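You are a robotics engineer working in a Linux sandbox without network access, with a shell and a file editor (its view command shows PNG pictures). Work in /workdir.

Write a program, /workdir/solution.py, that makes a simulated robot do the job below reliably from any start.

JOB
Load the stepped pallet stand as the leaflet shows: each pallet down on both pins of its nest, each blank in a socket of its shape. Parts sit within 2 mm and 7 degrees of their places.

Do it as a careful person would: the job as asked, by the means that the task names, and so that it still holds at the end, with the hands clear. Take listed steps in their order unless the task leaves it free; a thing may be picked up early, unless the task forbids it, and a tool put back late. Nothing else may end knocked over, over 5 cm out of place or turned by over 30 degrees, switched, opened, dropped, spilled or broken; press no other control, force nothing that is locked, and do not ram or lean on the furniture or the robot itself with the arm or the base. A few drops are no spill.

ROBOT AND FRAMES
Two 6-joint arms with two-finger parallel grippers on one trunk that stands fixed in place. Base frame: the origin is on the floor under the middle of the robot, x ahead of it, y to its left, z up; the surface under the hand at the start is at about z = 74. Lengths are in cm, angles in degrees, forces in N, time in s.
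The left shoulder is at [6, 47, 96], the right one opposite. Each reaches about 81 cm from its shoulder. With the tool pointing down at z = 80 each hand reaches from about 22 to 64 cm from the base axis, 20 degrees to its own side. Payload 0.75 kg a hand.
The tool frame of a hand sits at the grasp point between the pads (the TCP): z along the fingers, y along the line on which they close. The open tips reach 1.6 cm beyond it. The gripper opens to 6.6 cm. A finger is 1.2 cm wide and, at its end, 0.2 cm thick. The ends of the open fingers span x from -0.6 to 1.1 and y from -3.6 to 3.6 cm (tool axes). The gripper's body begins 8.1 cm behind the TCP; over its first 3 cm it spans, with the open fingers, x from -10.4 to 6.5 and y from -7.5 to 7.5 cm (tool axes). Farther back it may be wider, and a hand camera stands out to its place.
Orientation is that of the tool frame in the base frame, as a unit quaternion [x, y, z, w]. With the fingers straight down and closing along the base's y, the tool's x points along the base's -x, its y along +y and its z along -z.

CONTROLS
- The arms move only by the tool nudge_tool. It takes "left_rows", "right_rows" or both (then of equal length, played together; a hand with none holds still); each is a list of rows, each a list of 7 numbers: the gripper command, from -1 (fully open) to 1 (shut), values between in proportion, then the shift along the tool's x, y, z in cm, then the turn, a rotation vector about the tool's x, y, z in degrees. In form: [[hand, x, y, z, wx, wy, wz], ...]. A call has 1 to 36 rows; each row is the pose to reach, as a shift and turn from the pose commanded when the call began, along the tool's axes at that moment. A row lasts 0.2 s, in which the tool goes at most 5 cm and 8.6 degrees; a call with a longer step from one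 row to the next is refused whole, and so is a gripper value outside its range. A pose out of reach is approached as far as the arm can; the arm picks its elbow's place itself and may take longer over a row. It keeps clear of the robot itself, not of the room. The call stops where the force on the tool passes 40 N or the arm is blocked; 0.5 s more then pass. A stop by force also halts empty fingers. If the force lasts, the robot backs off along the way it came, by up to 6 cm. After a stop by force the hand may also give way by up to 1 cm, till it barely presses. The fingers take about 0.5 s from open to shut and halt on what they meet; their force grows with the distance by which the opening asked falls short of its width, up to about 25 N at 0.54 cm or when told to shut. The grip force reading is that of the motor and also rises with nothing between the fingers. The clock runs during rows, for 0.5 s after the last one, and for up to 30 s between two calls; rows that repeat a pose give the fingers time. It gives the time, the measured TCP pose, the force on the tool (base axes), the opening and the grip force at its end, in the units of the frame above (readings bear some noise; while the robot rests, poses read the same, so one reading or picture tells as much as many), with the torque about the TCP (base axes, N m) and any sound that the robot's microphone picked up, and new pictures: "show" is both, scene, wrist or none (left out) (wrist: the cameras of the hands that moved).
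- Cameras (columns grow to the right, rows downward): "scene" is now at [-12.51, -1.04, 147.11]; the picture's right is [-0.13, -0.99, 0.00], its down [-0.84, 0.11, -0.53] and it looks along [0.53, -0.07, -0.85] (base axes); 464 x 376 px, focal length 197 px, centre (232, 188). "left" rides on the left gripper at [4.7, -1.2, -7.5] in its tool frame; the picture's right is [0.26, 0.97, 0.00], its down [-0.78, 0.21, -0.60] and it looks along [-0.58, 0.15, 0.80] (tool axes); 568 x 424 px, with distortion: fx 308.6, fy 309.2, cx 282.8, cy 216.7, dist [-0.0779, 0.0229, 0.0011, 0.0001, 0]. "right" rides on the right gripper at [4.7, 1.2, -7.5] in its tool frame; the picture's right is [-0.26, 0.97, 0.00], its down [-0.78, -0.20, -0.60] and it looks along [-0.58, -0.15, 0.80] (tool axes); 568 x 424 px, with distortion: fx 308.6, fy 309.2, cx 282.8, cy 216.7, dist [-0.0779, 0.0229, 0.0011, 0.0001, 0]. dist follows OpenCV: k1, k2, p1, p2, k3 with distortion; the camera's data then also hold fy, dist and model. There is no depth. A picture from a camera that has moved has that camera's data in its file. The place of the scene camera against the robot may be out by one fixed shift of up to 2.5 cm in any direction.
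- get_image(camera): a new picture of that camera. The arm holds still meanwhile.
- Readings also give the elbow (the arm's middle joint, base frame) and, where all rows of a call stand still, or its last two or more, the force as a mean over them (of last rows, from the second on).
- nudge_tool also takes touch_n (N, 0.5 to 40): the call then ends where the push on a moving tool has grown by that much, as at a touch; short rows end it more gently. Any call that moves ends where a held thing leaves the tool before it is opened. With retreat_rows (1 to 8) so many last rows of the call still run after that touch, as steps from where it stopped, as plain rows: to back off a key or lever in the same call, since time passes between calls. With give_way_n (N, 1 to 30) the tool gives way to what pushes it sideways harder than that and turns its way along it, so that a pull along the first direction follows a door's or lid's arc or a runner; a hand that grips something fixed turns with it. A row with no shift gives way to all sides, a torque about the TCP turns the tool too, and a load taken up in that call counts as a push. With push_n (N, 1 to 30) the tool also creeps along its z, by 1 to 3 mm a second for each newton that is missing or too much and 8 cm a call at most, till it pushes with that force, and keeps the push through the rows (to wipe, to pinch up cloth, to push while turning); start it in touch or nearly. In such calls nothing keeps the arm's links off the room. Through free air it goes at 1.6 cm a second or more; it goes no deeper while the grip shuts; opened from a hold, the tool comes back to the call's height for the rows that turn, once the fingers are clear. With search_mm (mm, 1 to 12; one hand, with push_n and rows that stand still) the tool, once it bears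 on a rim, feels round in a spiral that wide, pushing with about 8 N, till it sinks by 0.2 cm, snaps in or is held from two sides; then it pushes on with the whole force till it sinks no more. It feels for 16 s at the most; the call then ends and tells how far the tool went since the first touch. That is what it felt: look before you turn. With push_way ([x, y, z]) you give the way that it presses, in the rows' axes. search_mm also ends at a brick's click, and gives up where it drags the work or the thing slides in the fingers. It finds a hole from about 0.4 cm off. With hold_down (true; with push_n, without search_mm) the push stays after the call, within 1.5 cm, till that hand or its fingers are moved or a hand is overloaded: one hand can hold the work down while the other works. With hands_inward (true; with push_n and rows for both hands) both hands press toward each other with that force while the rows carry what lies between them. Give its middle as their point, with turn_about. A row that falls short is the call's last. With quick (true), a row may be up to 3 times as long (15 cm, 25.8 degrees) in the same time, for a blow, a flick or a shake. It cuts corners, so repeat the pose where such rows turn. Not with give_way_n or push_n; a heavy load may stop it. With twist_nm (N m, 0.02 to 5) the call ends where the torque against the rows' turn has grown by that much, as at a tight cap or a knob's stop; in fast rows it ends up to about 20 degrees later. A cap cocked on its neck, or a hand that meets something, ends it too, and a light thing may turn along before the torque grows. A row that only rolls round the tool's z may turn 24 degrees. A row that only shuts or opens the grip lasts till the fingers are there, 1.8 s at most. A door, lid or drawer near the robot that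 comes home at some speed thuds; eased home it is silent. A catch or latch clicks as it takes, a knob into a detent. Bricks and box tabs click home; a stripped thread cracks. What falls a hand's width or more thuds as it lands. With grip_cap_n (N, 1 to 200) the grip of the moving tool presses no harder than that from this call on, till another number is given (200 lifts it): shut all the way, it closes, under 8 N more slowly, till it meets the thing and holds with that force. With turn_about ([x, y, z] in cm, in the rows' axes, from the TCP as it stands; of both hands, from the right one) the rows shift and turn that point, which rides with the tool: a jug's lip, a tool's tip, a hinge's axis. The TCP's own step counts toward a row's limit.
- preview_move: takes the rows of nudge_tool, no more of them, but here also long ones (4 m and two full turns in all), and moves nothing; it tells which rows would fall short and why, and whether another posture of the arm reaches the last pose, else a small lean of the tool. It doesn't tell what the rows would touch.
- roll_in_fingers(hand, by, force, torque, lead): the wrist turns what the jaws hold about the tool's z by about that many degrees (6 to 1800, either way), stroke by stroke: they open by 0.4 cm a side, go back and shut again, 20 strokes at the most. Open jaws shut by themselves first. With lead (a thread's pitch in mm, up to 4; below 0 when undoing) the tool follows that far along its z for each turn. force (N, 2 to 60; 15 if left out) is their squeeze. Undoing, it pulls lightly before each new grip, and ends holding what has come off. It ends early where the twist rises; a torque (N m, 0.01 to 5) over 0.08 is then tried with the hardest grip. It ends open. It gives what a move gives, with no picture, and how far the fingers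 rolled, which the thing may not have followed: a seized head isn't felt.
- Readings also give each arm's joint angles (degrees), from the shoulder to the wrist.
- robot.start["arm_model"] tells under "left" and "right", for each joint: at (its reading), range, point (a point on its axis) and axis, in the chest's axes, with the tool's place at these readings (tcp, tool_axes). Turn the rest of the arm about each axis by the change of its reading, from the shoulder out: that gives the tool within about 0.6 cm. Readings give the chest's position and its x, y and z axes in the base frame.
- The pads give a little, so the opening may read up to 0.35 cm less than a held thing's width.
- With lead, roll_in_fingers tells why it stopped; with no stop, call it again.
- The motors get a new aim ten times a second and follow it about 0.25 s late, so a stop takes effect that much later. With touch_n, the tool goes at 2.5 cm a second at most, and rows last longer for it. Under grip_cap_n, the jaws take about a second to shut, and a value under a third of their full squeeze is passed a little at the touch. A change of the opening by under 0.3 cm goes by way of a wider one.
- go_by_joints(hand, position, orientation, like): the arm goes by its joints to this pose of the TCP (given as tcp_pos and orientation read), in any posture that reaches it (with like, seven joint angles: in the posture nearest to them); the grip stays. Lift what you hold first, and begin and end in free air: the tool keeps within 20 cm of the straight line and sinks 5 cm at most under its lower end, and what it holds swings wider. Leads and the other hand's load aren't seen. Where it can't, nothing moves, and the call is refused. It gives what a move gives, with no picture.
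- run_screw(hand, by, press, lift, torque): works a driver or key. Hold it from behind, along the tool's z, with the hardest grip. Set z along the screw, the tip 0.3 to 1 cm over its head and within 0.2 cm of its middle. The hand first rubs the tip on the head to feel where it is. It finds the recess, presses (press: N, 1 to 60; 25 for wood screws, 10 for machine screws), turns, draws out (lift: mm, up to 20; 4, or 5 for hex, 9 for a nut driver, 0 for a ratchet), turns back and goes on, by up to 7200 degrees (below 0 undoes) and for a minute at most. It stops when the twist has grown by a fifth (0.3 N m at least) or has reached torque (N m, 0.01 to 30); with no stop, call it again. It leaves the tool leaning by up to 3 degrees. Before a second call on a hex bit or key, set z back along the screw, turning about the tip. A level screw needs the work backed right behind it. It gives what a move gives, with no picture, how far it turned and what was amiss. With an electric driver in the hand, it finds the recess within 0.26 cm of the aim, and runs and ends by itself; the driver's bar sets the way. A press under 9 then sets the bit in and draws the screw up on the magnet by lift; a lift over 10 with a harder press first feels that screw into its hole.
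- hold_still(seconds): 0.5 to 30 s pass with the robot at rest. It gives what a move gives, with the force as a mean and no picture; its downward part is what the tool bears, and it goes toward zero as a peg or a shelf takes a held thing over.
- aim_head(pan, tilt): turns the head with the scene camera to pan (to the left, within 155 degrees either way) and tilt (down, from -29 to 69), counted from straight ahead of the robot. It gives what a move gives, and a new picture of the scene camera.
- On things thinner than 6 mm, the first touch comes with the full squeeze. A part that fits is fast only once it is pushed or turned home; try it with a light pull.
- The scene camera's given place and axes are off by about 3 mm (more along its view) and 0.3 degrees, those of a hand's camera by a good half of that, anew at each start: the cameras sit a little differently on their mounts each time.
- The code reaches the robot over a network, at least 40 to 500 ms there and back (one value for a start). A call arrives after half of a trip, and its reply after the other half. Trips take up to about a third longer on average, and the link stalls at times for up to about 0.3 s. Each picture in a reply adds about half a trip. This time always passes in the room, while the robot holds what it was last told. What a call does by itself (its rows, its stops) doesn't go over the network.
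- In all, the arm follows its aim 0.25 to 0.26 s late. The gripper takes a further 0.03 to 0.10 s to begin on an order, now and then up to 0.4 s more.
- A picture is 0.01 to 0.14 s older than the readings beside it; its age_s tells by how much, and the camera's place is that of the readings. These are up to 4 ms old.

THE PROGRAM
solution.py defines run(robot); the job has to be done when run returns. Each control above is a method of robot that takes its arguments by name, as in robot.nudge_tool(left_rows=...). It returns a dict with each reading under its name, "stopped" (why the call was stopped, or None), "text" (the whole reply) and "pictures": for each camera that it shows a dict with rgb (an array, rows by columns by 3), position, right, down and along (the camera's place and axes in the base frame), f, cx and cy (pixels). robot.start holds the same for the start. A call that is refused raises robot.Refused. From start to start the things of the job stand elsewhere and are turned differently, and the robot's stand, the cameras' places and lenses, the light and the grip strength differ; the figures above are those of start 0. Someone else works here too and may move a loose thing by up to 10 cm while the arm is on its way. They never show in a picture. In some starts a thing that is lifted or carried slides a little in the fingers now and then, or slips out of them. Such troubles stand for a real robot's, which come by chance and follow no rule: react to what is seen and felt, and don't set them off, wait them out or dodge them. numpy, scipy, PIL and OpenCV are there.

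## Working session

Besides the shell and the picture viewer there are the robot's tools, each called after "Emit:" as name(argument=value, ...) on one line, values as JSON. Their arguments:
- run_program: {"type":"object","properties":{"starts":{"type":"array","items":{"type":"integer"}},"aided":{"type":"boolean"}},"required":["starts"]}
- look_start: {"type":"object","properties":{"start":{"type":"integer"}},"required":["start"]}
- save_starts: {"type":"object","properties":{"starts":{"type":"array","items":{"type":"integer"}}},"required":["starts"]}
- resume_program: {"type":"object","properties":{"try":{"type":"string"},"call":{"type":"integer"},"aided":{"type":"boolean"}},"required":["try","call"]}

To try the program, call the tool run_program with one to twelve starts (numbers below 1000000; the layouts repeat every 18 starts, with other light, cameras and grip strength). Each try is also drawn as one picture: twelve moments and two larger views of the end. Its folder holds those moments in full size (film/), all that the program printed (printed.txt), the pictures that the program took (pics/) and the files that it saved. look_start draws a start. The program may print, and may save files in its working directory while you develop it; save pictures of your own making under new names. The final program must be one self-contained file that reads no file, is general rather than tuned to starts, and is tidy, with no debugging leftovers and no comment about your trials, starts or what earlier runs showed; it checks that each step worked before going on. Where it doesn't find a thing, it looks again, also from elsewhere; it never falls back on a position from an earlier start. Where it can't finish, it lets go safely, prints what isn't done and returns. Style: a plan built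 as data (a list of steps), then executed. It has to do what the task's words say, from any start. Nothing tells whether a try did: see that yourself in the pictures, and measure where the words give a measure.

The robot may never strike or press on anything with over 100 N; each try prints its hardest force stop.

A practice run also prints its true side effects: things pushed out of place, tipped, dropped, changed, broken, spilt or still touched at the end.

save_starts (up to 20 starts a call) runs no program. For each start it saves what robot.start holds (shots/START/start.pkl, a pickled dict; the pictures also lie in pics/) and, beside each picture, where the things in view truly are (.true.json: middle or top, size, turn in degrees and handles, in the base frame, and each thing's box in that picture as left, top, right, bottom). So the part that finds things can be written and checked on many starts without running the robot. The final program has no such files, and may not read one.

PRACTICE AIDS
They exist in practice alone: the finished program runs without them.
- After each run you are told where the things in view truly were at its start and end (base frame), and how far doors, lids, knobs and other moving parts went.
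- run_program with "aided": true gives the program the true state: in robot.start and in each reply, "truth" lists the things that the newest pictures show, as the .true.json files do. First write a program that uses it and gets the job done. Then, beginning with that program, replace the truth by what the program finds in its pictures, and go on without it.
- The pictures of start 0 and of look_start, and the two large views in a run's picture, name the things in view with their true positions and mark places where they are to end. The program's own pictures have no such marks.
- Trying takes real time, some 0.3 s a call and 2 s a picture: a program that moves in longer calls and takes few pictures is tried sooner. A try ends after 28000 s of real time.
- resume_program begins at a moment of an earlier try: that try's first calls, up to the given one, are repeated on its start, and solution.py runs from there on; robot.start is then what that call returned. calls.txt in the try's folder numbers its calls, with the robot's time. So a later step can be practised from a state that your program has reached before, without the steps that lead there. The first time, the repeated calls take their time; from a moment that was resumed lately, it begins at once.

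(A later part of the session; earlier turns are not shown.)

```bash
cd /workdir && cat src/40_arm.py src/45_room.py
```

```text
# ------------------------------------------------------------------ the arms

FINGERS_DOWN = pose(turn=(0, 180, 0))


def twists(axes, centres, point):
    """How a point moves and turns for a degree about each of some axes; one column each."""
    return np.vstack([np.radians(np.cross(axes, point - centres)).T, np.transpose(axes)])


class Linkage:
    """The joints of one arm, counted the same way round on both sides."""

    def __init__(self, model, chest):
        points, at = np.array(model["point"]) + chest, model["at"]
        upper = points[3] - points[1]
        self.shoulder = points[1]
        self.upper, self.fore = norm(upper), norm(points[5] - points[3])
        self.hand = norm(np.array(model["tcp"]) + chest - points[5])
        ahead = np.cross(model["axis"][1], Z)
        self.crank = np.degrees(np.arctan2(upper @ ahead, upper[2])) - at[1]
        self.low, self.high = np.delete(np.array(model["range"]), 2, axis=0).T

    def links(self, q):
        """The frames of the six joints and of the tool."""
        turns = np.radians(np.asarray(q) + [0, self.crank, -self.crank, 0, 0, 0])
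        steps = np.tile(np.eye(4), (7, *turns.shape[:-1], 1, 1))
        for k, (i, j) in enumerate(((0, 1), (2, 0), (2, 0), (0, 1), (2, 0), (0, 1))):
            steps[k, ..., i, i] = steps[k, ..., j, j] = np.cos(turns[..., k])
            steps[k, ..., j, i], steps[k, ..., i, j] = np.sin(turns[..., k]), -np.sin(turns[..., k])
        for k, shift in ((0, self.shoulder), (2, self.upper * Z), (4, self.fore * Z), (6, self.hand * Z)):
            steps[k, ..., :3, 3] = shift
        return list(itertools.accumulate(steps, np.matmul))

    def tool(self, q):
        return self.links(q)[-1]

    def slopes(self, q, point):
        """How a point that rides with the tool moves and turns for a degree of each joint."""
        frames = np.array(self.links(q)[:6])
        return twists(frames[range(6), :3, (2, 1, 1, 2, 1, 2)], frames[:, :3, 3], point)

    def angles(self, tools):
        """Joint angles for tool poses, with the elbow up and the wrist bent down."""
        out = tools[..., :3, 3] - self.hand * tools[..., :3, 2] - self.shoulder
        span = norm(out)
        swing = np.arctan2(out[..., 1], out[..., 0])
        cosine = (span ** 2 - self.upper ** 2 - self.fore ** 2) / (2 * self.upper * self.fore)
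        elbow = np.arccos(np.clip(cosine, -1, 1))
        lean = (np.arctan2(norm(out[..., :2]), out[..., 2])
                - np.arctan2(self.fore * np.sin(elbow), self.upper + self.fore * np.cos(elbow)))
        side = np.stack([-np.sin(swing), np.cos(swing), 0 * swing], axis=-1)
        along = np.cross(side, Z) * np.sin(lean + elbow)[..., None] + Z * np.cos(lean + elbow)[..., None]
        wrist = np.stack([np.cross(side, along), side, along], axis=-2) @ tools[..., :3, :3]
        q = np.stack([swing, lean, elbow, np.arctan2(wrist[..., 1, 2], wrist[..., 0, 2]),
                      np.arccos(np.clip(wrist[..., 2, 2], -1, 1)),
                      np.arctan2(wrist[..., 2, 1], -wrist[..., 2, 0])], axis=-1)
        return np.degrees(q) + [0, -self.crank, self.crank, 0, 0, 0]

    def leeway(self, tools, offsets):
        """Degrees left to the nearest joint stop, straight elbow or straight wrist."""
        q = self.angles(tools) - offsets
        low = np.maximum(self.low, [-120, -90, self.crank + 10, -100, 12, -180])
        high = np.minimum(self.high, [120, 180, 165, 100, 180, 180])
        return np.minimum(q - low, high - q).min(axis=-1)

    def forearm(self, tools):
        """Points under the forearm."""
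        frames = self.links(self.angles(tools))
        elbow, wrist = frames[2][..., None, :3, 3], frames[4][..., None, :3, 3]
        return wrist + np.linspace(0.1, 0.7, 7)[:, None] * (elbow - wrist) - 3.5 * Z


class Eye:
    """A hand's camera: where it sits on the tool, and what the fingers hide from it."""

    def __init__(self, view, tool, opening):
        self.lens = view
        self.listed = inverse(tool) @ view.read
        fit = view.fit(finger_outlines(opening), inverse(self.listed), [0.3] * 3 + [0.01] * 3, (24, 12, 6, 3))
        self.mount = inverse(fit.pose) if fit.share > 0.5 else self.listed
        self.share = fit.share  # DEV
        columns, rows = (np.arange(1.5, size, 4) for size in view.size)
        self.grid = (len(rows), len(columns))
        self.sights = carry(self.mount, 30 * view.rays(np.stack(np.meshgrid(columns, rows), axis=-1)))
        self.masks = {}
        fingers = view.rgb[~widened(self.free(opening), 10)] + 0.5
        self.white = np.median(fingers / fingers.mean(axis=1, keepdims=True), axis=0)

    def free(self, opening):
        """Which pixels the fingers leave free."""
        opening = round(opening * 20) / 20
        if opening not in self.masks:
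            hidden = fingers_shape(opening).hides(self.sights, self.mount[:3, 3], 0.03)
            hidden = cv2.resize(hidden.reshape(self.grid).astype(np.float32), tuple(self.lens.size))
            self.masks[opening] = blurred(hidden, 2) < 0.15
        return self.masks[opening]

    def sees(self, points, opening, border=8):
        """Which points, given in the tool's frame, come into the picture."""
        seen = carry(inverse(self.mount), points)
        self.lens.free = self.free(opening)
        return (seen[..., 2] > 3) & self.lens.shows(self.lens.pixels(seen), border)


class Calibration:
    """The stand's place and the errors of both arms' readings, from sights of the stand."""

    ARM = {"left": slice(4, 16), "right": slice(16, 28)}
    DOUBT = np.r_[50, 50, 0.5, 50, np.tile(np.r_[1.2, 0.8, 0.8, 3.5, 2, 2.5, [0.04] * 3, [0.2] * 3], 2)]
    NOISE = np.diag(np.square([0.04] * 3 + [0.08] * 3))

    def __init__(self, bench):
        self.prior = np.r_[40, 0, bench, np.zeros(25)]
        self.values = self.prior.copy()
        self.sights = {side: [] for side in self.ARM}

    @property
    def stand(self):
        return pose(self.values[:3], self.values[3] * Z)

    def offsets(self, arm):
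        return self.values[self.ARM[arm.side]][:6]

    def mount(self, arm):
        shift, turn = self.values[self.ARM[arm.side]][6:].reshape(2, 3)
        return pose(TIP + shift, turn) @ pose(-TIP) @ arm.eye.mount

    def add(self, arm, fit):
        sights = self.sights[arm.side]
        sights.append((arm, arm.joints, fit))
        if len(sights) > 14:
            postures = np.array([joints for _, joints, _ in sights])
            apart = norm(postures[:, None] - postures) + np.tril(np.full((len(sights),) * 2, np.inf))
            del sights[apart.min(axis=1).argmin()]
        for tolerance in (1e4, 1e3, 100, 20, 20) if len(sights) < 5 else (20, 20):
            self._refine(tolerance)

    def _refine(self, tolerance):
        knowledge = np.diag(self.DOUBT ** -2)
        pull = knowledge @ (self.prior - self.values)
        stand = self.stand
        for arm, joints, fit in itertools.chain(*self.sights.values()):
            joints = joints + self.offsets(arm)
            tip = arm.linkage.tool(joints) @ pose(TIP)
            seen = stand @ inverse(fit.pose) @ inverse(self.mount(arm)) @ pose(TIP)
            miss = np.r_[gap(tip, seen)]
            by_stand = np.c_[np.eye(6, 3), twists(np.eye(3), stand[:3, 3], seen[:3, 3])]
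            slope = np.zeros((6, len(self.values)))
            slope[:, :4] = -by_stand[:, [0, 1, 2, 5]]
            slope[:, self.ARM[arm.side]] = np.c_[arm.linkage.slopes(joints, tip[:3, 3]), np.kron(np.eye(2), tip[:3, :3])]
            trust = np.linalg.inv(by_stand @ fit.spread @ by_stand.T * 4 + self.NOISE)
            trust /= 1 + miss @ trust @ miss / tolerance
            knowledge = knowledge + slope.T @ trust @ slope
            pull = pull + slope.T @ trust @ miss
        self.values = self.values + np.linalg.solve(knowledge, pull)


class Trouble(Exception):
    """A step did not go as meant."""


class Arm:
    """Moves one hand.  The poses that it takes and gives are true ones, not readings."""

    WIDEST = 6.6
    FRICTION = np.array([0.12, 0.64, 0.24, 0.12, 0.11, 0.06])  # degrees by which a joint trails its command
    SAG = 0.025 * np.eye(6)[1]  # degrees for each cm that the wrist is out from the shoulder

    def __init__(self, robot, side, calibration):
        self.robot, self.side, self.calibration = robot, side, calibration
        self.linkage = Linkage(robot.start["arm_model"][side], np.array(robot.start["chest position"]))
        self.reply = robot.start
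        self.joints = self.linkage.angles(self.reading())
        self.eye = Eye(View(robot.start["pictures"][side]), self.reading(), self.opening)
        self.command, self.drag, self.touching = self.joints, np.zeros(6), False
        self.grip = -1.0
        self.load = None  # the part in the fingers
        self.hold = self.taken = None  # its pose in the tool's frame: as last seen, and as it was taken

    def reading(self):
        turn = Rotation.from_quat(self.reply[f"{self.side}_orientation"]).as_rotvec(degrees=True)
        return pose(self.reply[f"{self.side}_tcp_pos"], turn)

    @property
    def opening(self):
        return self.reply[f"{self.side}_gripper_width"]

    @property
    def tool(self):
        return self.linkage.tool(self.joints + self.calibration.offsets(self))

    @property
    def mount(self):
        return self.calibration.mount(self)

    @property
    def camera(self):
        return self.tool @ self.mount

    def leeway(self, tools):
        return self.linkage.leeway(tools, self.calibration.offsets(self))

    def view(self, picture=None):
        view = View(picture or self.robot.get_image(camera=self.side)["pictures"][self.side])
        view.free, view.white = self.eye.free(self.opening), self.eye.white
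        self.joints = self.linkage.angles(view.read @ inverse(self.eye.listed))
        return view

    def commands(self, path):
        """What the joints must be told, against sag and friction, to go along a path of readings."""
        drags, extreme = [self.drag], path[0]
        for joints in path[1:]:
            drags.append(np.where(abs(joints - extreme) > 0.03, np.sign(joints - extreme), drags[-1]))
            extreme = np.where((joints - extreme) * drags[-1] > 0, joints, extreme)
        self.drag = drags[-1]
        out = norm((self.linkage.links(path)[4][:, :3, 3] - self.linkage.shoulder)[:, :2])
        commands = path + self.FRICTION * np.array(drags) - self.SAG * out[:, None]
        return np.vstack([self.command, commands]) if self.touching else commands

    def play(self, commands):
        """Sends one row for each command after the first, which is the present one."""
        for first in range(0, len(commands) - 1, 36):
            aims = self.linkage.tool(commands[first:first + 37])
            rows = [[self.grip, *step[:3, 3].tolist(), *turn_of(step).tolist()] for step in inverse(aims[0]) @ aims[1:]]
            self.reply = self.robot.nudge_tool(**{f"{self.side}_rows": rows})
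            self.joints, self.command = self.linkage.angles(self.reading()), commands[-1]
            if self.reply["stopped"] or "out of reach" in self.reply["text"]:
                self.touching = False
                raise Trouble(f"the {self.side} arm stopped: {self.reply['stopped'] or 'out of reach'}")

    def follow(self, path, pace, settle):
        """Eases along a path of true joint angles."""
        path = path - self.calibration.offsets(self)
        commands = self.commands(path)
        tools = self.linkage.tool(commands)
        turned = Rotation.from_matrix(tools[1:, :3, :3] @ tools[:-1, :3, :3].transpose(0, 2, 1))
        strides = np.max([norm(np.diff(tools[:, :3, 3], axis=0)) / 4.2, np.degrees(turned.magnitude()) / 7.8,
                          abs(np.diff(commands, axis=0)).max(axis=1) / 9], axis=0)
        progress = np.r_[0, np.cumsum(strides + 1e-6)] / pace
        for count in itertools.count(1):
            ticks = np.arange(count) + 0.5
            speeds = np.minimum(1, np.minimum(ticks / 1.5, (count - ticks) / 2.5))
            if speeds.sum() >= progress[-1]:
                break
        marks = np.r_[0, np.cumsum(speeds) / speeds.sum(), np.ones(settle)] * progress[-1]
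        self.touching = False
        self.play(np.array([np.interp(marks, progress, column) for column in commands.T]).T)
        trace("move", side=self.side, start=path[0], goal=path[-1], drag=self.drag, joints=self.joints, count=count, pace=pace)  # DEV

    def slide(self, goal, pace=0.4):
        """Moves the tool in a straight line through free air."""
        if self.leeway(goal) < -2:
            raise Trouble(f"the {self.side} arm does not reach")
        self.follow(self.linkage.angles(straight(self.tool, goal)), pace, 1)

    def lower(self, goal, pace=0.12):
        """Moves the tool gently toward a pose where it may touch; tells by how much it stays above it."""
        self.slide(goal, pace)
        self.touching = True
        return self.tool[2, 3] - goal[2, 3]

    def creep(self, point, shifts, turn=(0, 0, 0)):
        """Takes a point that rides with the tool through some small shifts, one to a row.

        The big joints stick most, so they only go on up or down, and the wrist does the steering.
        """
        slopes = self.linkage.slopes(self.joints + self.calibration.offsets(self), point)
        means = np.c_[np.linalg.solve(slopes, np.eye(6)[2]), np.eye(6)[:, [0, 3, 4, 5]]]
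        care = np.diag([50, 50, 25, 1, 1, 2.5])
        gains = means @ np.linalg.pinv(np.vstack([care @ slopes @ means, np.diag([0, 6, 1, 1, 1])]))[:, :6] @ care
        commands = [self.command]
        for step in np.diff(np.c_[shifts, np.tile(turn, (len(shifts), 1))] @ gains.T, axis=0, prepend=0):
            drag = np.where(abs(step) > 0.03, np.sign(step), self.drag)
            commands.append(commands[-1] + step + (drag - self.drag) * self.FRICTION * (0.4, 0, 0, 0.4, 0.4, 0.4))
            self.drag = drag
        self.touching = True
        self.play(np.array(commands))

    def set_opening(self, opening):
        """The opening that the fingers take with the next rows."""
        self.grip = float(np.clip(1 - 2 * opening / self.WIDEST, -1, 1))

    def jaws(self, opening):
        self.set_opening(opening)
        if abs(self.opening - min(opening, self.WIDEST)) > 0.15:
            self.play(np.array([self.command] * 3))


def straight(start, end):
    shift, turn = gap(start, end)
    count = 2 + int(norm(shift) / 0.7 + norm(turn) / 3)
    return np.array([moved(start, shift * part, turn * part) for part in np.linspace(0, 1, count)])
# ------------------------------------------------------------------ keeping clear

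def skin(corners, spacing):
    """Points all over the convex hull of some corners."""
    points = []
    for a, b, c in np.asarray(corners)[ConvexHull(corners).simplices]:
        count = int(max(norm(a - b), norm(b - c), norm(c - a)) / spacing * 2) + 1
        points += [a + (i * (b - a) + j * (c - a)) / count for i in range(count + 1) for j in range(count + 1 - i)]
    points = np.array(points)
    chosen = list(corners)
    nearest = norm(points[:, None] - np.asarray(corners)).min(axis=1)
    while nearest.max() > 0.7 * spacing:
        chosen.append(points[nearest.argmax()])
        nearest = np.minimum(nearest, norm(points - chosen[-1]))
    return np.array(chosen)


def box(*spans):
    return np.array(list(itertools.product(*spans)), float)


BLADE_SKIN = skin(BLADE, 0.9)
FINGER_SKIN = np.vstack([BLADE_SKIN[BLADE_SKIN[:, 2] > -2.5], skin(BLADE, 1.6), skin(KNUCKLE, 2)])
BODY_SKIN = np.vstack([skin(box(*spans), spacing) for *spans, spacing in (
    ((-3.2, 3.2), (-7.5, 7.5), (-10.5, -8.1), 2), ((3, 6.5), (-2.8, 2.8), (-10.3, -7.0), 1.8),
    ((-11, -3), (-2.5, 2.5), (-13.5, -9), 2), ((-3.3, 3.3), (-3.3, 3.3), (-23, -10.5), 2.8))])
PLATFORM = box((-20, 18.3), (-63, 63), (76, 84))


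class Relief:
    """The height of everything on the bench, also widened by a few margins."""

    CELL, CORNER, CELLS = 0.25, np.array([-10.0, -125.0]), (480, 920)
    MARGINS = (0.0, 0.25, 0.75, 1.5, 2.5)

    def __init__(self, bench, solids):
        heights = np.full(self.CELLS, bench, np.float32)
        for corners in sorted(solids, key=lambda corners: corners[:, 2].max()):
            outline = np.rint(16 * (corners[:, :2] - self.CORNER)[:, ::-1] / self.CELL).astype(np.int32)
            cv2.fillConvexPoly(heights, cv2.convexHull(outline), float(corners[:, 2].max()), shift=4)
        self.bench = bench
        self.heights = [cv2.dilate(heights, disc(margin / self.CELL)) for margin in self.MARGINS]

    def under(self, points, level=0):
        cells = ((points[..., :2] - self.CORNER) / self.CELL + 0.5).astype(np.int32)
        return self.heights[level][cells[..., 0].clip(0, self.CELLS[0] - 1), cells[..., 1].clip(0, self.CELLS[1] - 1)]

    def above(self, frames, points, level):
        """How far the lowest of some points, carried by each frame, is above what lies under it."""
        placed = points @ frames[:, :3, :3].transpose(0, 2, 1) + frames[:, None, :3, 3]
        return (placed[..., 2] - self.under(placed, level)).min(axis=1, initial=np.inf)

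    def room(self, arm, tools, opening):
        """For each pose of the hand: 0 if it would touch something, up to 3 if it is well clear."""
        fingers = np.vstack([on_finger(FINGER_SKIN, side, opening) for side in (-1, 1)])
        forearm = arm.linkage.forearm(tools)
        grade = np.zeros(len(tools), int)
        left = np.flatnonzero((forearm[..., 2] > self.under(forearm, 4)).all(axis=1))
        for level, (finger_gap, body_gap) in enumerate(((0.1, 0.4), (0.1, 1.2), (1.2, 2.0)), 1):
            left = left[self.above(tools[left], BODY_SKIN, level + 1) > body_gap]
            left = left[self.above(tools[left], fingers, level) > finger_gap]
            grade[left] = level
        return grade

    def in_sight(self, eyes, points):
        """Whether nothing stands between the eyes and the points."""
        way = unit(eyes - points)
        clear = np.ones(way.shape[:-1], bool)
        for distance in (1, 2, 3, 4, 5.5, 7, 9, 11, 13, 16):
            probes = points + np.minimum(distance, norm(eyes - points))[..., None] * way
            clear &= probes[..., 2] > self.under(probes)
        return clear


def raised(arm, tool, rise):
    """A pose higher up, drawn in toward the shoulder as far as the arm's reach needs."""
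    inward = unit((arm.linkage.shoulder - tool[:3, 3]) * (1, 1, 0))
    for draw in np.r_[np.arange(0, rise + 0.1, 0.5), -np.arange(0.5, rise, 0.5)]:
        higher = moved(tool, rise * Z + draw * inward)
        if arm.leeway(higher) > min(2, arm.leeway(tool) - 1):
            return higher
    return tool


def route(arm, goal, relief, load=np.zeros((0, 3))):
    """Joint angles along the lowest clear way to a pose: up, across and down."""
    start, linkage = arm.tool, arm.linkage
    rises = (0, 2, 4, 7, 10, 14, 19, 25)
    for up, down in sorted(itertools.product(rises, rises), key=lambda pair: sum(pair) + max(pair)):
        leave, arrive = (linkage.angles(straight(end, raised(arm, end, rise)))
                         for end, rise in ((start, up), (goal, down)))
        count = 3 + int((abs(arrive[-1] - leave[-1]) * (1, 1, 0.6, 0.4, 0.4, 0.2)).max() / 1.3)
        across = np.linspace(leave[-1], arrive[-1], count)
        tools = linkage.tool(across)
        ends = np.minimum(norm(tools[:, :3, 3] - start[:3, 3]), norm(tools[:, :3, 3] - goal[:3, 3])) < 1
        if ((relief.above(tools, load, 3) > np.where(ends, -9, 1.3)).all()
                and (relief.room(arm, tools, arm.opening) >= np.where(ends, 2, 3)).all()):
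            return np.vstack([leave, across, arrive[::-1]])
    raise Trouble("no clear way for the arm")


def lookouts(arm, bench):
    """A spread of easy poses well above the bench, to look around from."""
    q = np.random.default_rng(0).uniform((-100, -45, 25, -40, 20, -165), (100, 62, 150, 40, 115, 165), (30000, 6))
    tools = arm.linkage.tool(q)
    x, y, z = tools[:, :3, 3].T
    return tools[(abs(z - bench - 28) < 16) & (x > 20) & (y * np.sign(arm.linkage.shoulder[1]) > -20)
                 & (tools[:, 2, 2] < -0.4) & (arm.leeway(tools) > 8)][:4000]


def sharpness(arm, tools, points, relief, facing=Z):
    """For each pose, the pixels that a cm at each point would take up; zero where it isn't seen."""
    eyes = (tools @ arm.eye.mount)[:, :3, 3]
    links = eyes[:, None] - points
    steepness = unit(links) @ facing
    seen = arm.eye.sees((points - tools[:, None, :3, 3]) @ tools[:, :3, :3], arm.opening - 1.4, 24) & (steepness > 0.45)
    which, where = np.nonzero(seen)
    seen[which, where] = relief.in_sight(eyes[which], points[where])
    return seen * arm.eye.lens.focal[0] * np.sqrt(abs(steepness)) / norm(links)


def effort(arm, tools):
    """About how many seconds the way to each pose takes."""
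    return abs(arm.linkage.angles(tools) - arm.joints).max(axis=-1) / 38
```

```bash
cd /workdir && cat src/50_parts.py src/55_world.py
```

```text
# ------------------------------------------------------------------ finding the parts

Find = namedtuple("Find", "pose merit seen")
GREYS = ("steel", "aluminium")
CHART_CELL = 0.5
CHART = np.stack(np.meshgrid(np.arange(14, 92, CHART_CELL), np.arange(-118, 90, CHART_CELL), indexing="ij"), axis=-1)


def attitudes(kind, tilts, step):
    """Turns of a part about the upright, from each of some tilts, without those that look alike."""
    chosen = []
    for tilt, yaw in itertools.product(tilts, np.arange(0, 360, step)):
        frame = pose(turn=yaw * Z) @ tilt
        alike = np.einsum("aij,bij->ab", frame @ kind.twins, np.reshape(chosen, (-1, 4, 4)))
        if alike.max(initial=0) < 2 + 2 * np.cos(np.radians(0.7 * step)) and not (
                kind.is_round and yaw and abs(frame[2, 2]) > 0.99):
            chosen.append(frame)
    return chosen


ANY_TILT = [pose(turn=tilt * X) @ pose(turn=spin * Z) for tilt in range(0, 181, 30)
            for spin in np.linspace(0, 180, 1 + round(5 * np.sin(np.radians(tilt))), endpoint=False)]
ATTITUDES = {name: [attitudes(kind, kind.rests[:1], 12), attitudes(kind, kind.rests[1:], 15),
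                    attitudes(kind, ANY_TILT, 30)] for name, kind in KINDS.items()}


class Glance:
    """One picture, searched for parts.

    things are the shapes and poses of all that may hide a part, and support is what a part may lie on.
    """

    def __init__(self, view, camera, things, support):
        self.view, self.camera, self.support = view, camera, support
        self.back = inverse(camera)
        self.others = [(shape, self.back @ place) for shape, place in things]
        self.masks = colour_masks(view)
        clutter = view.covered(carry(place, corners) for shape, place in self.others for corners in shape.corners)
        self.open = view.free & ~widened(clutter, 3)
        plain = self.open & ~widened(np.any(list(self.masks.values()), axis=0), 2)
        grey = blurred(view.rgb.mean(axis=2), 1)
        neutral = np.indices(grey[::4, ::4].shape).sum(axis=0) % 2 * 255
        width = np.clip(int(1.8 * view.focal[0] / (camera[2, 3] - support.bench)), 12, 40)
        usual = cv2.medianBlur(np.where(plain[::4, ::4], grey[::4, ::4], neutral).astype(np.uint8), 2 * width + 1)
        self.shade = np.where(plain, np.log((grey + 4) / (cv2.resize(usual, tuple(view.size)) + 4.0)), 0)
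        self.masks.update(steel=self.shade < -0.28, aluminium=self.shade > 0.15)

    def from_above(self, height):
        """The pixels of the chart's cells at some height over the bench, and which are seen well."""
        cells = np.dstack([CHART, np.full(CHART.shape[:2], self.support.bench + height)])
        seen = carry(self.back, cells)
        pixels = self.view.pixels(seen).astype(np.float32)
        steep = self.camera[2, 3] - cells[..., 2] > 0.5 * norm(seen)
        return pixels, steep & (norm(seen) < 56) & (seen[..., 2] > 4) & self.view.shows(pixels)

    def seeds(self):
        """Kinds and pixels where the colours hint at a part, the clearest first."""
        pixels, seen = self.from_above(2)
        hints = {**self.masks, "steel": np.clip(-self.shade / 0.7, 0, 1.3), "aluminium": np.clip(self.shade / 0.4, 0, 1)}
        seeds = []
        for name, hint in hints.items():
            flat = cv2.remap(hint.astype(np.float32), pixels, None, cv2.INTER_LINEAR) * seen
            strength = blurred(flat, 1.7) - blurred(flat, 5) if KINDS[name].is_blank else blurred(flat, 3.5)
            for cell in np.argwhere((strength > 0.25) & (strength >= cv2.dilate(strength, disc(5)))):
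                seeds.append((strength[tuple(cell)], name, pixels[tuple(cell)]))
        return [seed[1:] for seed in sorted(seeds, key=lambda seed: -seed[0])]

    def patch(self, name, place):
        return self.view.covered(carry(self.back @ place, corners) for corners in KINDS[name].shape.corners)

    def in_view(self, name, place):
        """The share of a part that the picture would show."""
        kind = KINDS[name]
        points = carry(self.back @ place, kind.shape.points[::4])
        seen = (points[:, 2] > 3) & self.view.shows(self.view.pixels(points))
        for shape, frame in self.others:
            seen[seen] = ~shape.hides(carry(inverse(frame), points[seen]), inverse(frame)[:3, 3], -0.15)
        return seen.mean()

    def clarity(self, point):
        """How well the picture shows a place: 1 from half a metre straight above."""
        link = self.camera[:3, 3] - point
        return 50 / norm(link) * np.sqrt(max(unit(link)[2], 0))

    def judge(self, name, fit):
        """Adds to a fit's edges how well the colours fill its outline, and no more than that."""
        kind, place = KINDS[name], self.camera @ fit.pose
        whole = inner = self.patch(name, place)
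        if name == "aluminium":
            inner = self.view.covered([carry(fit.pose, kind.corners[np.argsort(kind.corners @ place[2, :3])[4:]])])
        scale = self.view.focal[0] / max(fit.pose[2, 3], 8)
        known = self.open if name in GREYS else self.view.free
        inner, ring = inner & known, widened(whole, 2 + 0.5 * scale) & ~widened(whole, 1 + 0.15 * scale) & known
        if inner.sum() < 20 or ring.sum() < 20:
            return Find(place, 0.0, 0.0)
        inside, outside = self.tell_apart(name, inner, ring)
        around = np.argwhere(ring) - np.argwhere(whole).mean(axis=0)
        spill = 2 * max(np.mean(outside & (around @ way > 0)) for way in polygon(1, 8))
        merit = fit.share + inside.mean() - spill - self.stray(kind, fit.pose, inner, scale)
        self.terms = getattr(self, 'terms', []) + [(merit, fit.share, inside.mean(), spill, fit.share + inside.mean() - spill - merit)]  # DEV
        return Find(place, merit, self.in_view(name, place))

    def tell_apart(self, name, inner, ring):
        """Which pixels within an outline, and which around it, look like the part."""
        if name not in GREYS:
            glare = (self.shade[inner] > 0.3) & (name == "brass") & (self.masks[name][inner].mean() > 0.15)
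            return self.masks[name][inner] | glare, self.masks[name][ring]
        brighter = np.mean(self.shade[inner]) - np.median(self.shade[ring])
        plausible = brighter > 0.15 if name == "aluminium" else brighter < -0.03 and self.shade[inner].mean() < -0.2
        inside, outside = self.view.tone[inner], self.view.tone[ring]
        swatches = [np.array([band.mean(axis=0) for band in np.array_split(tones[tones.sum(axis=1).argsort()], 3)])
                    for tones in (inside, outside)]
        own, other = (norm(np.vstack([inside, outside])[:, None] - swatch).min(axis=1) for swatch in swatches)
        return np.split((own + 2 < other) & plausible, [len(inside)])

    def stray(self, kind, frame, inner, scale):
        """How much of the edges inside a part's outline its model does not account for."""
        columns, rows = np.rint(self.view.outline(kind.shape, frame)[1]).astype(int).T
        drawn = np.zeros(inner.shape, bool)
        drawn[rows, columns] = True
        strength = sum(np.square(slope[inner]).sum(axis=1) for slope in self.view.slopes)
        strength = np.square(strength / (strength + 25))
        return strength[~widened(drawn, 1.5 + 0.13 * scale)[inner]].sum() / (strength.sum() + 1)

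    def resting(self, kind, frame, pixel):
        """The pose, turned like frame, in which a part seen at a pixel lies on its support."""
        ray = self.camera[:3, 3] + np.arange(5, 80, 0.05)[:, None] * (self.view.rays(pixel) @ self.camera[:3, :3].T)
        offset = frame[:3, :3] @ kind.middle
        middle = ray[(ray[:, 2] - offset[2] - kind.depth(frame) < self.support.under(ray)).argmax()]
        return moved(frame, middle - offset - frame[:3, 3])

    def refine(self, name, place, flat):
        """Fits a part from a guess: as lying flat on its support, or else as it may."""
        frame = self.back @ place
        first = np.clip(0.45 * self.view.focal[0] / max(frame[2, 3], 5), 4, 10)
        slack = (0.6, 0.6, 0.25, 0.5, 0.5, 15) if flat else (0.6, 0.6, 0.6, 15, 15, 15)
        fit = self.view.fit(KINDS[name].shape, frame, slack, (first, 3, 2), self.others, axes=place[:3, :3])
        return self.judge(name, fit)

    def follow(self, name, place, span=1.2):
        """Finds a part again near where it was."""
        flat = is_flat(KINDS[name], place)
        matches = self.view.search(KINDS[name].shape, [self.back @ place], span, self.others)
        if not matches:
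            return Find(place, 0.0, 0.0)
        spot = on_level(self.view, self.camera, self.view.pixels(matches[0][:3, 3]), place[2, 3])[0]
        return self.refine(name, moved(levelled(KINDS[name], place) if flat else place, spot - place[:3, 3]), flat)

    def pinpoint(self, name, place):
        """Fits the outline of a part that is close by and about where it is thought to be."""
        slack = (0.4, 0.4, 0.12, 0.3, 0.3, 8) if is_flat(KINDS[name], place) else (0.4, 0.4, 0.4, 6, 6, 6)
        fit = self.view.fit(KINDS[name].contour, self.back @ place, slack, (6, 3, 2), self.others, axes=place[:3, :3])
        return fit._replace(pose=self.camera @ fit.pose)

    def identify(self, name, pixel):
        """The best pose for a part near a pixel: upright, else on a side, else leaning."""
        kind, best = KINDS[name], Find(None, 0.0, 0.0)
        for stage, frames in enumerate(ATTITUDES[name]):
            guesses = [self.back @ self.resting(kind, frame, pixel) for frame in frames]
            for match in self.view.search(kind.shape, guesses, 0.5 + 0.4 * kind.radius, self.others)[:2 + 2 * stage]:
                place = self.resting(kind, self.camera @ match, self.view.pixels(carry(match, kind.middle)))
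                find = self.refine(name, place, stage < 2)
                find = find._replace(merit=find.merit - (0, 0.08, 0.3)[stage])
                best = max(best, find, key=lambda find: find.merit)
            hopeless = stage > 0 and (best.seen < 0.85 or name in GREYS and best.merit < 1)
            if best.merit > (1.65, 1.35, 0)[stage] or hopeless:
                break
        return best


def levelled(kind, place):
    """The pose turned about its origin onto the nearest side on which the part lies flat."""
    ups = np.array([rest @ twin for rest in kind.rests for twin in kind.twins])[:, 2, :3]
    if kind.is_round:
        ups = np.array([Z, -Z, unit(place[2, :3] * (1, 1, 0))])
    up = place[:3, :3] @ ups[(ups @ place[2, :3]).argmax()]
    return moved(place, turn=unit(np.cross(up, Z)) * np.degrees(np.arccos(min(up[2], 1))))


def is_flat(kind, place):
    return norm(gap(place, levelled(kind, place))[1]) < 7
# ------------------------------------------------------------------ what is where

class Part:
    """A pallet or a blank.  nest is set once it is seated; proof grows with each good sight of it."""

    def __init__(self, name, place):
        self.name, self.kind, self.pose = name, KINDS[name], place
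        self.nest, self.proof, self.clarity, self.mishaps = None, 0.0, 0.0, 0

    @property
    def middle(self):
        return carry(self.pose, self.kind.middle)


class World:
    """All that the pictures have shown of the bench."""

    CREDIBLE, SURE = 0.95, 0.3

    def __init__(self, calibration):
        self.calibration = calibration
        self.parts, self.board, self.tray = [], None, None
        self.grain = np.zeros(CHART.shape[:2], complex)
        self.looks = np.zeros(CHART.shape[:2])
        self.bare = np.zeros(CHART.shape[:2], bool)
        self.trodden = np.zeros(CHART.shape[:2], bool)  # where parts have stood

    @property
    def stand(self):
        return self.calibration.stand

    @property
    def bench(self):
        return self.stand[2, 3]

    def loose(self, name=None):
        return [part for part in self.parts if part.nest is None and name in (None, part.name)]

    def seat(self, kind, nest):
        """Where a part belongs, in the stand's frame."""
        return nest_pose(*nest) @ pose((PLATE + BLANK_HEIGHT / 2) * kind.is_blank * Z)

    def place_of(self, part):
        return part.pose if part.nest is None else self.stand @ self.seat(part.kind, part.nest)

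    def on_stand(self, part):
        return STAND.distance(carry(inverse(self.stand), [part.middle]) * (1, 1, 0) + Z)[0] < 0

    def seated(self, name, nest):
        return next((part for part in self.parts if (part.name, part.nest) == (name, nest)), None)

    def loaded_stand(self):
        """The shape of the stand with all that is seated on it."""
        shape = Shape().join(STAND, np.zeros(3))
        for part in self.parts:
            if part.nest:
                shape.join(part.kind.shape, self.seat(part.kind, part.nest)[:3, 3])
        return shape

    def floors(self):
        solids = [carry(self.stand, corners) for corners in STAND.corners if np.ptp(corners[:, 0]) > 1]
        if self.tray is not None:
            solids.append(carry(self.tray, at_height(oblong(*TRAY_HALF), TRAY_FLOOR)))
        return solids

    def relief(self, without=()):
        if not any(self.calibration.sights.values()):
            return Relief(self.bench + 16, [])
        things = [(STAND, self.stand), (TRAY, self.tray)]
        things += [(part.kind.shape, self.place_of(part)) for part in self.parts
                   if part not in without and part.proof > 0.15]
        solids = [carry(place, corners) for shape, place in things if place is not None for corners in shape.corners]
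        if self.board is None:
            solids += [carry(self.stand, box((19 + z / 2, 55), (-35, 35), (z,))) for z in range(2, 30, 2)]
        else:
            solids += [carry(self.board @ BOARD_FACE, box((0, BOARD_WIDTH), (y, y + 1), (0,))) for y in range(31)]
        return Relief(self.bench, [PLATFORM] + self.floors() + solids)

    def glance(self, view, camera):
        hidden = [PLATFORM] + ([] if self.board is None else [carry(self.board, BOARD.corners[0])])
        view.free = view.free & ~widened(view.covered(carry(inverse(camera), corners) for corners in hidden), 3)
        return Glance(view, camera, [(self.loaded_stand(), self.stand)], Relief(self.bench, self.floors()))

    def update(self, glance, wanted=KINDS):
        """Checks the known parts against a picture and adds those of the wanted kinds that are new."""
        taken = np.zeros(glance.open.shape, bool)
        for part in self.parts:
            if part.nest:
                taken |= glance.patch(part.name, self.place_of(part))
        missed = []
        for part in sorted(self.loose(), key=lambda part: -part.proof):
            seen = glance.in_view(part.name, part.pose)
            if seen < 0.3 or glance.clarity(part.middle) < 0.7:
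                continue
            find = glance.follow(part.name, part.pose)
            patch = glance.patch(part.name, find.pose)
            if find.merit > (1.45 if seen > 0.8 else 0.9) and taken[patch].sum() < 0.5 * patch.sum():
                self.confirm(part, find, glance)
                taken |= patch
            elif seen > 0.8:
                missed.append((part, find))
        seeds = [(part.name, glance.view.pixels(carry(glance.back, part.middle)), find) for part, find in missed]
        seeds += [(name, pixel, Find(None, 0.0, 0.0)) for name, pixel in glance.seeds() if name in wanted]
        near, finds = widened(taken, 5), []
        for name, pixel, find in seeds:
            if not near[tuple(np.clip(pixel, 0, glance.view.size - 1).astype(int)[::-1])]:
                finds.append((name, max(find, glance.identify(name, pixel), key=lambda find: find.merit)))
        missed = [part for part, _ in missed]
        for name, find in sorted(finds, key=lambda entry: -entry[1].merit):
            if find.merit < self.CREDIBLE or find.seen < 0.7:
                continue
            patch = glance.patch(name, find.pose)
            if taken[patch].sum() < 0.3 * patch.sum():
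                taken |= patch
                part = self.adopt(name, find.pose)
                self.confirm(part, find, glance)
                missed = [other for other in missed if other is not part]
        for part in missed:
            if not taken[glance.patch(part.name, part.pose)].any():
                part.proof, part.clarity = min(part.proof, 0.5) - 0.2, 0.0
        self.parts = [part for part in self.parts if part.proof > 0]
        self.chart(glance)

    def adopt(self, name, place):
        """The known part that lies about there, or else a new one."""
        new = Part(name, place)
        for part in self.loose(name):
            if norm(part.middle - new.middle) < part.kind.radius:
                return part
        self.parts.append(new)
        return new

    def confirm(self, part, find, glance):
        clarity = glance.clarity(part.middle) * find.seen ** 2 * (find.merit - 0.8)
        if clarity > 0.8 * part.clarity:
            part.pose, part.clarity = part.kind.nearest_twin(find.pose, part.pose), clarity
        part.proof += max(find.merit - 1.15, 0.02 * find.merit) * find.seen ** 2
        if part.proof > self.SURE:
            self.trodden |= norm(CHART - part.middle[:2]) < part.kind.radius + 1.5

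    def chart(self, glance):
        """Notes where the bench shows edges at the height of the tray's rim, and where it is bare."""
        pixels, seen = glance.from_above(TRAY_RIM)
        seen &= cv2.remap(glance.open.astype(np.uint8), pixels, None, cv2.INTER_NEAREST) > 0
        seen = ~widened(~seen, 1)
        grain = grain_of(cv2.remap(blurred(glance.view.tone, 1.2), pixels, None, cv2.INTER_LINEAR), 9)
        self.grain += seen * grain
        self.looks += seen
        shade = cv2.remap(glance.shade.astype(np.float32), pixels, None, cv2.INTER_LINEAR)
        self.bare |= seen & (abs(grain) < 0.3) & (abs(shade) < 0.2)

    def find_tray(self):
        grain = (self.grain / np.maximum(self.looks, 1)).astype(np.complex64)
        blanks = np.median([part.middle[:2] for part in self.parts if part.kind.is_blank] + [self.stand[:2, 3]], axis=0)
        half, matches = int(norm(TRAY_HALF) / CHART_CELL) + 2, []
        for yaw in np.arange(-90, 90, 1.5):
            turned = pose(turn=yaw * Z)
            cells = np.rint(carry(turned, TRAY.points)[:, :2] / CHART_CELL).astype(int) + half
            ways = carry(turned, TRAY.ways)
            rim = np.zeros((2 * half + 1,) * 2, np.complex64)
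            rim[tuple(cells.T)] = np.square(ways[:, 0] - 1j * ways[:, 1]) / len(cells)
            score = sum(cv2.filter2D(np.ascontiguousarray(half_of(grain)), -1, np.ascontiguousarray(half_of(rim)),
                                     borderType=cv2.BORDER_CONSTANT) for half_of in (np.real, np.imag))
            score = blurred(score, 1) * (norm(CHART - blanks) < 30)
            cell = np.unravel_index(score.argmax(), score.shape)
            matches.append((score[cell], pose((*CHART[cell], self.bench)) @ turned))
        score, tray = max(matches, key=lambda match: match[0])
        self.tray_score = score  # DEV
        self.tray = tray if score > 0.3 else None

    def spots(self, part, shoulders, count=8):
        """Free places for a part, among the other parts and within easy reach from some shoulders."""
        free = np.zeros(self.bare.shape, np.uint8)
        cv2.fillConvexPoly(free, cv2.convexHull(np.argwhere(self.trodden)[:, ::-1].astype(np.int32)), 1)
        relief = self.relief(without=[part])
        heights = relief.under(CHART)
        free &= (self.bare | self.trodden) & (heights < self.bench + TRAY_FLOOR + 0.05)
        elbow_room, head_room = (cv2.distanceTransform(mask.astype(np.uint8), cv2.DIST_L2, 5) * CHART_CELL
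                                 for mask in (free, heights < self.bench + 4))
        cost = sum(np.maximum(abs(norm(CHART - shoulder[:2]) - 46), 7) for shoulder in shoulders)
        cost += 0.1 * norm(CHART - part.middle[:2]) - 2 * np.minimum(elbow_room, 8) - np.minimum(head_room, 11)
        cost[elbow_room < part.kind.radius + 0.8] = np.inf
        spots = []
        while len(spots) < count and cost.min() < np.inf:
            cell = np.unravel_index(cost.argmin(), cost.shape)
            spots.append(np.r_[CHART[cell], heights[cell]])
            cost[norm(CHART - CHART[cell]) < 5] = np.inf
        return spots
```

```bash
cd /workdir && cat src/60_grasp.py src/70_scout.py
```

```text
# ------------------------------------------------------------------ choosing grasps

Grasp = namedtuple("Grasp", "tool width cost")  # tool is the tool's pose in the part's frame
Move = namedtuple("Move", "cost arm grasp play goal")  # play is how much wider than the part the fingers open
PAD = TIP - 0.3 * Z
PITCHES = (0, 10, 20, 30, 37.5, 45, 52.5, 60, 75, 90, 127.5, 135, 142.5, 160, 180)
TRANSFER = 10.0


def grasps_of(kind):
    """The ways to hold a part, short of those that its symmetry adds."""
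    grasps, pinch = [], FINGERS_DOWN @ pose(-PAD)
    for bearing, width, low, high, cost in kind.holds:
        by_plate = width == BY_PLATE[1]
        for pitch in {wrap(sign * pitch) for pitch in PITCHES for sign in (-1, 1)}:
            if abs(pitch) > (180 if by_plate else 90 if kind.is_blank else 53):
                continue
            sine, cosine = np.sin(np.radians(pitch)), np.cos(np.radians(pitch))
            inset = 0.3 + 0.5 * abs(sine * cosine) + 0.3 * abs(cosine)
            level = low + inset if cosine > 0.4 else (low + high) / 2
            for toward_hand in (0, 1.8) if by_plate and 25 < abs(pitch) < 100 else (0,):
                contact = pose((toward_hand * np.sign(pitch), 0, level), pitch * Y)
                grasps.append(Grasp(pose(turn=(bearing - 90) * Z) @ contact @ pinch, width, cost + 2 * toward_hand))
    if kind.is_blank:
        grasps += [Grasp(pose(turn=bearing * Z) @ pose(turn=90 * X) @ pinch, BLANK_HEIGHT, 1)
                   for bearing in range(0, 720 // len(kind.twins), 15)]
    else:
        grasps += [Grasp(pose((PIN_OFFSET, side, PLATE / 2), bearing * Z) @ pose(turn=90 * X) @ pinch, PLATE, 3)
                   for side, bearings in ((-1.2, range(15, 76, 15)), (1.2, range(90, 166, 15))) for bearing in bearings]
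    return grasps


GRASPS = {name: grasps_of(kind) for name, kind in KINDS.items()}


def strain(arm, tools):
    """How awkward each pose is for the arm by itself; infinite where it is out of the question."""
    lean, slant = np.degrees(np.arccos(np.clip(-tools[..., 2, 2], -1, 1))), abs(tools[..., 2, 1])
    leeway = arm.leeway(tools)
    cost = (lean / 32) ** 2 + 12 * slant + 3 * np.maximum(1 - leeway / 16, 0) ** 2
    return np.where((leeway > 2) & (lean < 63) & (slant < 0.4), cost, np.inf)


def crowding(arm, tools, width, relief):
    """The cost of the lack of room at each pose, and the play with which the fingers best go there."""
    cost, play = np.full(len(tools), np.inf), np.zeros(len(tools))
    for extra, costs in ((1.8, (np.inf, 3.5, 0.3, 0)), (0.8, (np.inf, 6, 2.5, 2.5))):
        left = np.flatnonzero(cost > 3)
        new = np.array(costs)[relief.room(arm, tools[left], width + extra)]
        play[left[new < cost[left]]] = extra
        cost[left] = np.minimum(cost[left], new)
    return cost, play


class Planner:
    """Finds the cheapest chain of grasps, with stops on the bench, that takes a part to its seat."""

    def __init__(self, world, arms, part, seat):
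        self.world, self.arms, self.part = world, arms, part
        self.relief = world.relief(without=[part])
        self.ways = list(itertools.product(arms, GRASPS[part.name]))
        self.places, self.to_go = seat[None], np.zeros(1)
        self.costs = self.table(self.places, 24) + [[2 * grasp.cost] for _, grasp in self.ways]

    def options(self, arm, grasp, places, tries):
        """For each place: the cost of holding the part there, the symmetry used, and the fingers' play."""
        twins = self.part.kind.twins
        tools = places[:, None] @ (twins @ grasp.tool)
        cost, play = strain(arm, tools), np.zeros(tools.shape[:2])
        cost[cost.argsort(axis=1).argsort(axis=1) >= tries] = np.inf
        able = np.isfinite(cost)
        if able.any():
            extra, play[able] = crowding(arm, tools[able], grasp.width, self.relief)
            cost[able] += extra
        best = cost.argmin(axis=1)
        return cost.min(axis=1), twins[best], play[np.arange(len(places)), best]

    def table(self, places, tries):
        return np.array([self.options(arm, grasp, places, tries)[0] for arm, grasp in self.ways])

    def allow_stops(self):
        kind = self.part.kind
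        shoulders = [min((arm.linkage.shoulder for arm in self.arms), key=lambda shoulder: norm(shoulder - end[:3, 3]))
                     for end in (self.part.pose, self.places[0])]
        upright = tilt_of(kind.nearest_twin(self.part.pose, np.eye(4))) < 20
        frames = attitudes(kind, kind.rests[:1 if upright else 3], 22.5)
        stops = [moved(frame, spot + kind.depth(frame) * Z) for spot in self.world.spots(self.part, shoulders)
                 for frame in frames]
        if len(self.places) > 1 or not stops:
            return
        self.places = np.concatenate([self.places, stops])
        self.costs = np.hstack([self.costs, self.table(np.array(stops), 3)])
        self.to_go = np.r_[0, np.full(len(stops), np.inf)]
        for _ in range(3):
            self.to_go = np.minimum(self.to_go, (self.costs + self.onward()[:, None]).min(axis=0))

    def onward(self):
        """For each way to hold the part, the cost of getting it from the hand to its seat."""
        return (self.costs + self.to_go).min(axis=1) + [TRANSFER + grasp.cost for _, grasp in self.ways]

    def first_move(self):
        totals = self.table(self.part.pose[None], 24)[:, 0] + self.onward()
        arm, grasp = self.ways[totals.argmin()]
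        _, twins, plays = self.options(arm, grasp, self.part.pose[None], 24)
        grasp = grasp._replace(tool=twins[0] @ grasp.tool)
        return Move(totals.min(), arm, grasp, plays[0], self.part.pose)

    def next_move(self, arm, grasp):
        """Where best to put the part as it is held now, and whether that is its seat."""
        costs, twins, plays = self.options(arm, grasp, self.places, 24)
        costs[0] += 2 * grasp.cost
        best = (costs + self.to_go).argmin()
        return Move(costs[best] + self.to_go[best], arm, grasp, plays[best], self.places[best] @ twins[best]), best == 0
# ------------------------------------------------------------------ looking around

BENCH_HEIGHT = 74.0


class Scout:
    """Takes the hands from place to place and keeps the world up to date with what they see."""

    def __init__(self, robot):
        self.robot = robot
        self.calibration = Calibration(BENCH_HEIGHT)
        self.world = World(self.calibration)
        self.arms = [Arm(robot, side, self.calibration) for side in ("right", "left")]
        self.lookouts = {arm: lookouts(arm, BENCH_HEIGHT) for arm in self.arms}
        self.parked, self.colours = set(), {}

    def go(self, arm, goal):
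        load = carry(arm.hold, arm.load.kind.corners) if arm.load else np.zeros((0, 3))
        arm.follow(route(arm, goal, self.world.relief(), load), 0.7 if arm.load else 1, 2)

    def park(self, arm):
        if arm not in self.parked:
            self.go(arm, pose(arm.linkage.shoulder * (1, 1.15, 1) + (24, 0, 4)) @ FINGERS_DOWN)
            self.parked.add(arm)

    def travel(self, arm, goal):
        """Brings one hand to a pose, with the other out of its way."""
        for other in self.arms:
            if other is not arm:
                self.park(other)
        self.parked.discard(arm)
        self.go(arm, goal)

    def look(self, arm, picture=None):
        """Takes a picture; gives it, less what the hand holds, and the pose of the camera."""
        view = arm.view(picture)
        if arm.load:
            self.check_hold(arm, view)
            held = view.covered(carry(inverse(arm.mount) @ arm.hold, corners) for corners in arm.load.kind.shape.corners)
            view.free = view.free & ~widened(held, 4)
        fit = self.sight_stand(arm, view)
        camera = arm.camera if fit is None else self.world.stand @ inverse(fit.pose)
        trace("look", n=self.robot.n, side=arm.side, joints=arm.joints, camera=camera, believed=arm.camera, fit=fit and tuple(fit), mount=arm.mount, opening=arm.opening, load=arm.load and arm.load.name, hold=arm.hold, stand=self.world.stand, values=self.calibration.values, parts=[(p.name, p.pose, p.nest, p.proof) for p in self.world.parts], board=self.world.board, tray=self.world.tray)  # DEV
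        log("  look", arm.side, *((fit.share, fit.count, np.r_[gap(arm.tool, camera @ inverse(arm.mount))]) if fit else ()))  # DEV
        return view, camera

    def sight_stand(self, arm, view):
        """Fits the stand to a picture; a good sight of it also improves the calibration."""
        if len(self.calibration.sights[arm.side]) < 3:
            fit = find_stand(view, arm.camera, self.world.bench)
        else:
            expected = inverse(arm.camera) @ self.world.stand
            shape = self.world.loaded_stand()
            fit = view.fit(shape, expected, [0.3] * 3 + [0.5] * 3, (7, 4, 2))
            if fit.share < 0.55 or fit.count < 150:
                return None
        if fit and fit.count > 900 and not arm.touching and not arm.load:
            self.calibration.add(arm, fit)
        return fit

    def check_hold(self, arm, view):
        """Finds how the part lies in the fingers now, which is as before unless the picture shows otherwise."""
        kind, back, axes = arm.load.kind, inverse(arm.mount), arm.hold[:3, :3]
        fit = view.fit(kind.contour, back @ arm.hold, (0.12, 0.05, 0.12, 0.5, 0.5, 0.5), (5, 3, 2),
                       anchor=back @ arm.taken, axes=axes)
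        log("  hold", fit.share, fit.count, np.r_[gap(arm.taken, arm.mount @ fit.pose)], arm.opening)  # DEV
        if fit.share < (0.68 if kind.is_blank else 0.58):
            guesses = [back @ pose(PAD, swing * Y) @ pose(-PAD) @ arm.hold for swing in (0, -7, 7, -14, 14, -22, 22)]
            slid = max((view.fit(kind.contour, guess, (0.5, 0.06, 0.5, 1, 6, 1), (10, 5, 3, 2), anchor=guesses[0], axes=axes)
                        for guess in guesses[:1] + view.search(kind.shape, guesses, 1.0)[:2]), key=lambda fit: fit.share)
            log("  SLID?", slid.share, np.r_[gap(arm.taken, arm.mount @ slid.pose)])  # DEV
            if slid.share > fit.share + 0.12:
                fit, arm.taken = slid, arm.mount @ slid.pose
        arm.hold = arm.mount @ fit.pose

    def survey(self, arm, wanted=KINDS):
        glance = self.world.glance(*self.look(arm))
        self.world.update(glance, wanted)
        return glance

    def clear_lookouts(self, arm, relief):
        return self.lookouts[arm][relief.room(arm, self.lookouts[arm], arm.WIDEST) == 3]

    def find_stand(self):
        for arm in self.arms:
            self.look(arm, self.robot.start["pictures"][arm.side])
        for x, arm, out in itertools.product((32, 44), self.arms, (25, 5, 45)):
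            if any(self.calibration.sights.values()):
                return
            self.travel(arm, pose((x, out * np.sign(arm.linkage.shoulder[1]), BENCH_HEIGHT + 31)) @ FINGERS_DOWN)
            self.look(arm)
        raise Trouble("the stand is nowhere to be seen")

    def calibrate(self):
        """Looks at the stand with each hand from a few unlike postures."""
        self.arms.sort(key=lambda arm: norm(arm.linkage.shoulder - self.world.stand[:3, 3]))
        for arm in self.arms[::-1]:
            relief, sights, tried = self.world.relief(), self.calibration.sights[arm.side], [arm.joints]
            tools = self.clear_lookouts(arm, relief)
            merit = np.sqrt(sharpness(arm, tools, carry(self.world.stand, SCREWS + 0.1 * Z), relief)).mean(axis=1)
            while len(sights) < 3:
                if len(tried) > 9:
                    raise Trouble(f"the {arm.side} hand does not see the stand well")
                novelty = norm((arm.linkage.angles(tools)[:, None] - tried) * (1, 1, 1, 1, 1, 0.4)).min(axis=1)
                score = 10 * merit / merit.max() + np.minimum(novelty, 50) / 15 - 0.7 * effort(arm, tools)
                self.travel(arm, tools[score.argmax()])
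                self.look(arm)
                tried.append(arm.joints)

    def read_leaflet(self):
        world, arm = self.world, self.arms[0]
        points = carry(world.stand, [(29 + 0.55 * z, y, z) for z in (2, 7) for y in range(-24, -5, 3)])
        tools = self.clear_lookouts(arm, world.relief())
        facing = world.stand[:3, :3] @ unit(0.55 * Z - X)
        sharp = np.minimum(sharpness(arm, tools, points, Relief(world.bench, world.floors()), facing), 9)
        weights = np.ones(len(points))
        for _ in range(8):
            best = (sharp @ weights / weights.sum() - 0.3 * effort(arm, tools)).argmax()
            self.travel(arm, tools[best])
            reading = read_leaflet(*self.look(arm), world.bench)
            if reading:
                world.board, self.colours = reading
                return
            weights *= np.where(sharp[best] > 0, 0.3, 1)
            sharp[best] = 0
        raise Trouble("the leaflet cannot be read")

    def scan(self, points, weights, detail, least, finished=lambda: False):
        """Looks at weighted points, with detail pixels to the cm, while a picture brings the least weight."""
        relief, outlooks = self.world.relief(), []
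        for arm in self.arms:
            tools = self.clear_lookouts(arm, relief)
            outlooks.append((arm, tools, sharpness(arm, tools, points, relief) > detail))
        while not finished():
            choices = []
            for arm, tools, seen in outlooks:
                gains = seen @ weights
                worth = np.where(gains >= least, gains, 0) / (4 + effort(arm, tools) + 3 * (arm in self.parked))
                choices.append((worth.max(), arm, tools[worth.argmax()], seen[worth.argmax()]))
            worth, arm, tool, seen = max(choices, key=lambda choice: choice[0])
            if not worth:
                return
            self.travel(arm, tool)
            if arm.opening < arm.WIDEST - 0.3:
                arm.jaws(arm.WIDEST)
            self.survey(arm)
            weights = weights * ~seen

    def ground(self):
        """Points just over the bench within the arms' reach, and how near each is to the stand."""
        cells = CHART[::6, ::6].reshape(-1, 2)
        reach = np.min([norm(cells - arm.linkage.shoulder[:2]) for arm in self.arms], axis=0)
        cells = cells[(reach < 78) & (cells[:, 0] > PLATFORM[:, 0].max())]
        points = np.c_[cells, Relief(self.world.bench, self.world.floors()).under(cells) + 1.5]
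        ahead, aside, _ = carry(inverse(self.world.stand), points).T
        return points, np.exp(-(ahead / 28) ** 4 - (aside / 58) ** 6)

    def missing(self):
        """The kinds of which not all parts are known for sure."""
        return [name for name in KINDS
                if sum(part.name == name and part.proof >= World.SURE for part in self.world.parts) < len(NESTS) // 3]

    def take_stock(self):
        points, nearness = self.ground()
        self.scan(points, nearness * (points[:, 2] < self.world.bench + 2), 6, 8)
        self.world.find_tray()
        self.search(KINDS)
        log("stock", [p.name[:2] + " %.1f" % p.proof for p in self.world.parts], self.world.tray_score)  # DEV

    def search(self, names, around=None):
        """Looks for missing parts: where one was last seen, at doubtful finds, then everywhere."""
        def found():
            return not set(names) & set(self.missing())

        points, nearness = self.ground()
        for detail in (8, 11):
            if around is not None and not found():
                self.scan(points, np.exp(-0.5 * (norm((points - around)[:, :2]) / detail) ** 2), detail, 2, found)
            doubtful = [part.middle + Z for part in self.world.loose()
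                        if part.name in self.missing() and part.proof < World.SURE]
            if doubtful and not found():
                self.scan(np.array(doubtful), np.ones(len(doubtful)), detail + 3, 1, found)
            if not found():
                self.scan(points, nearness + 0.1, detail, 60 / detail, found)
```

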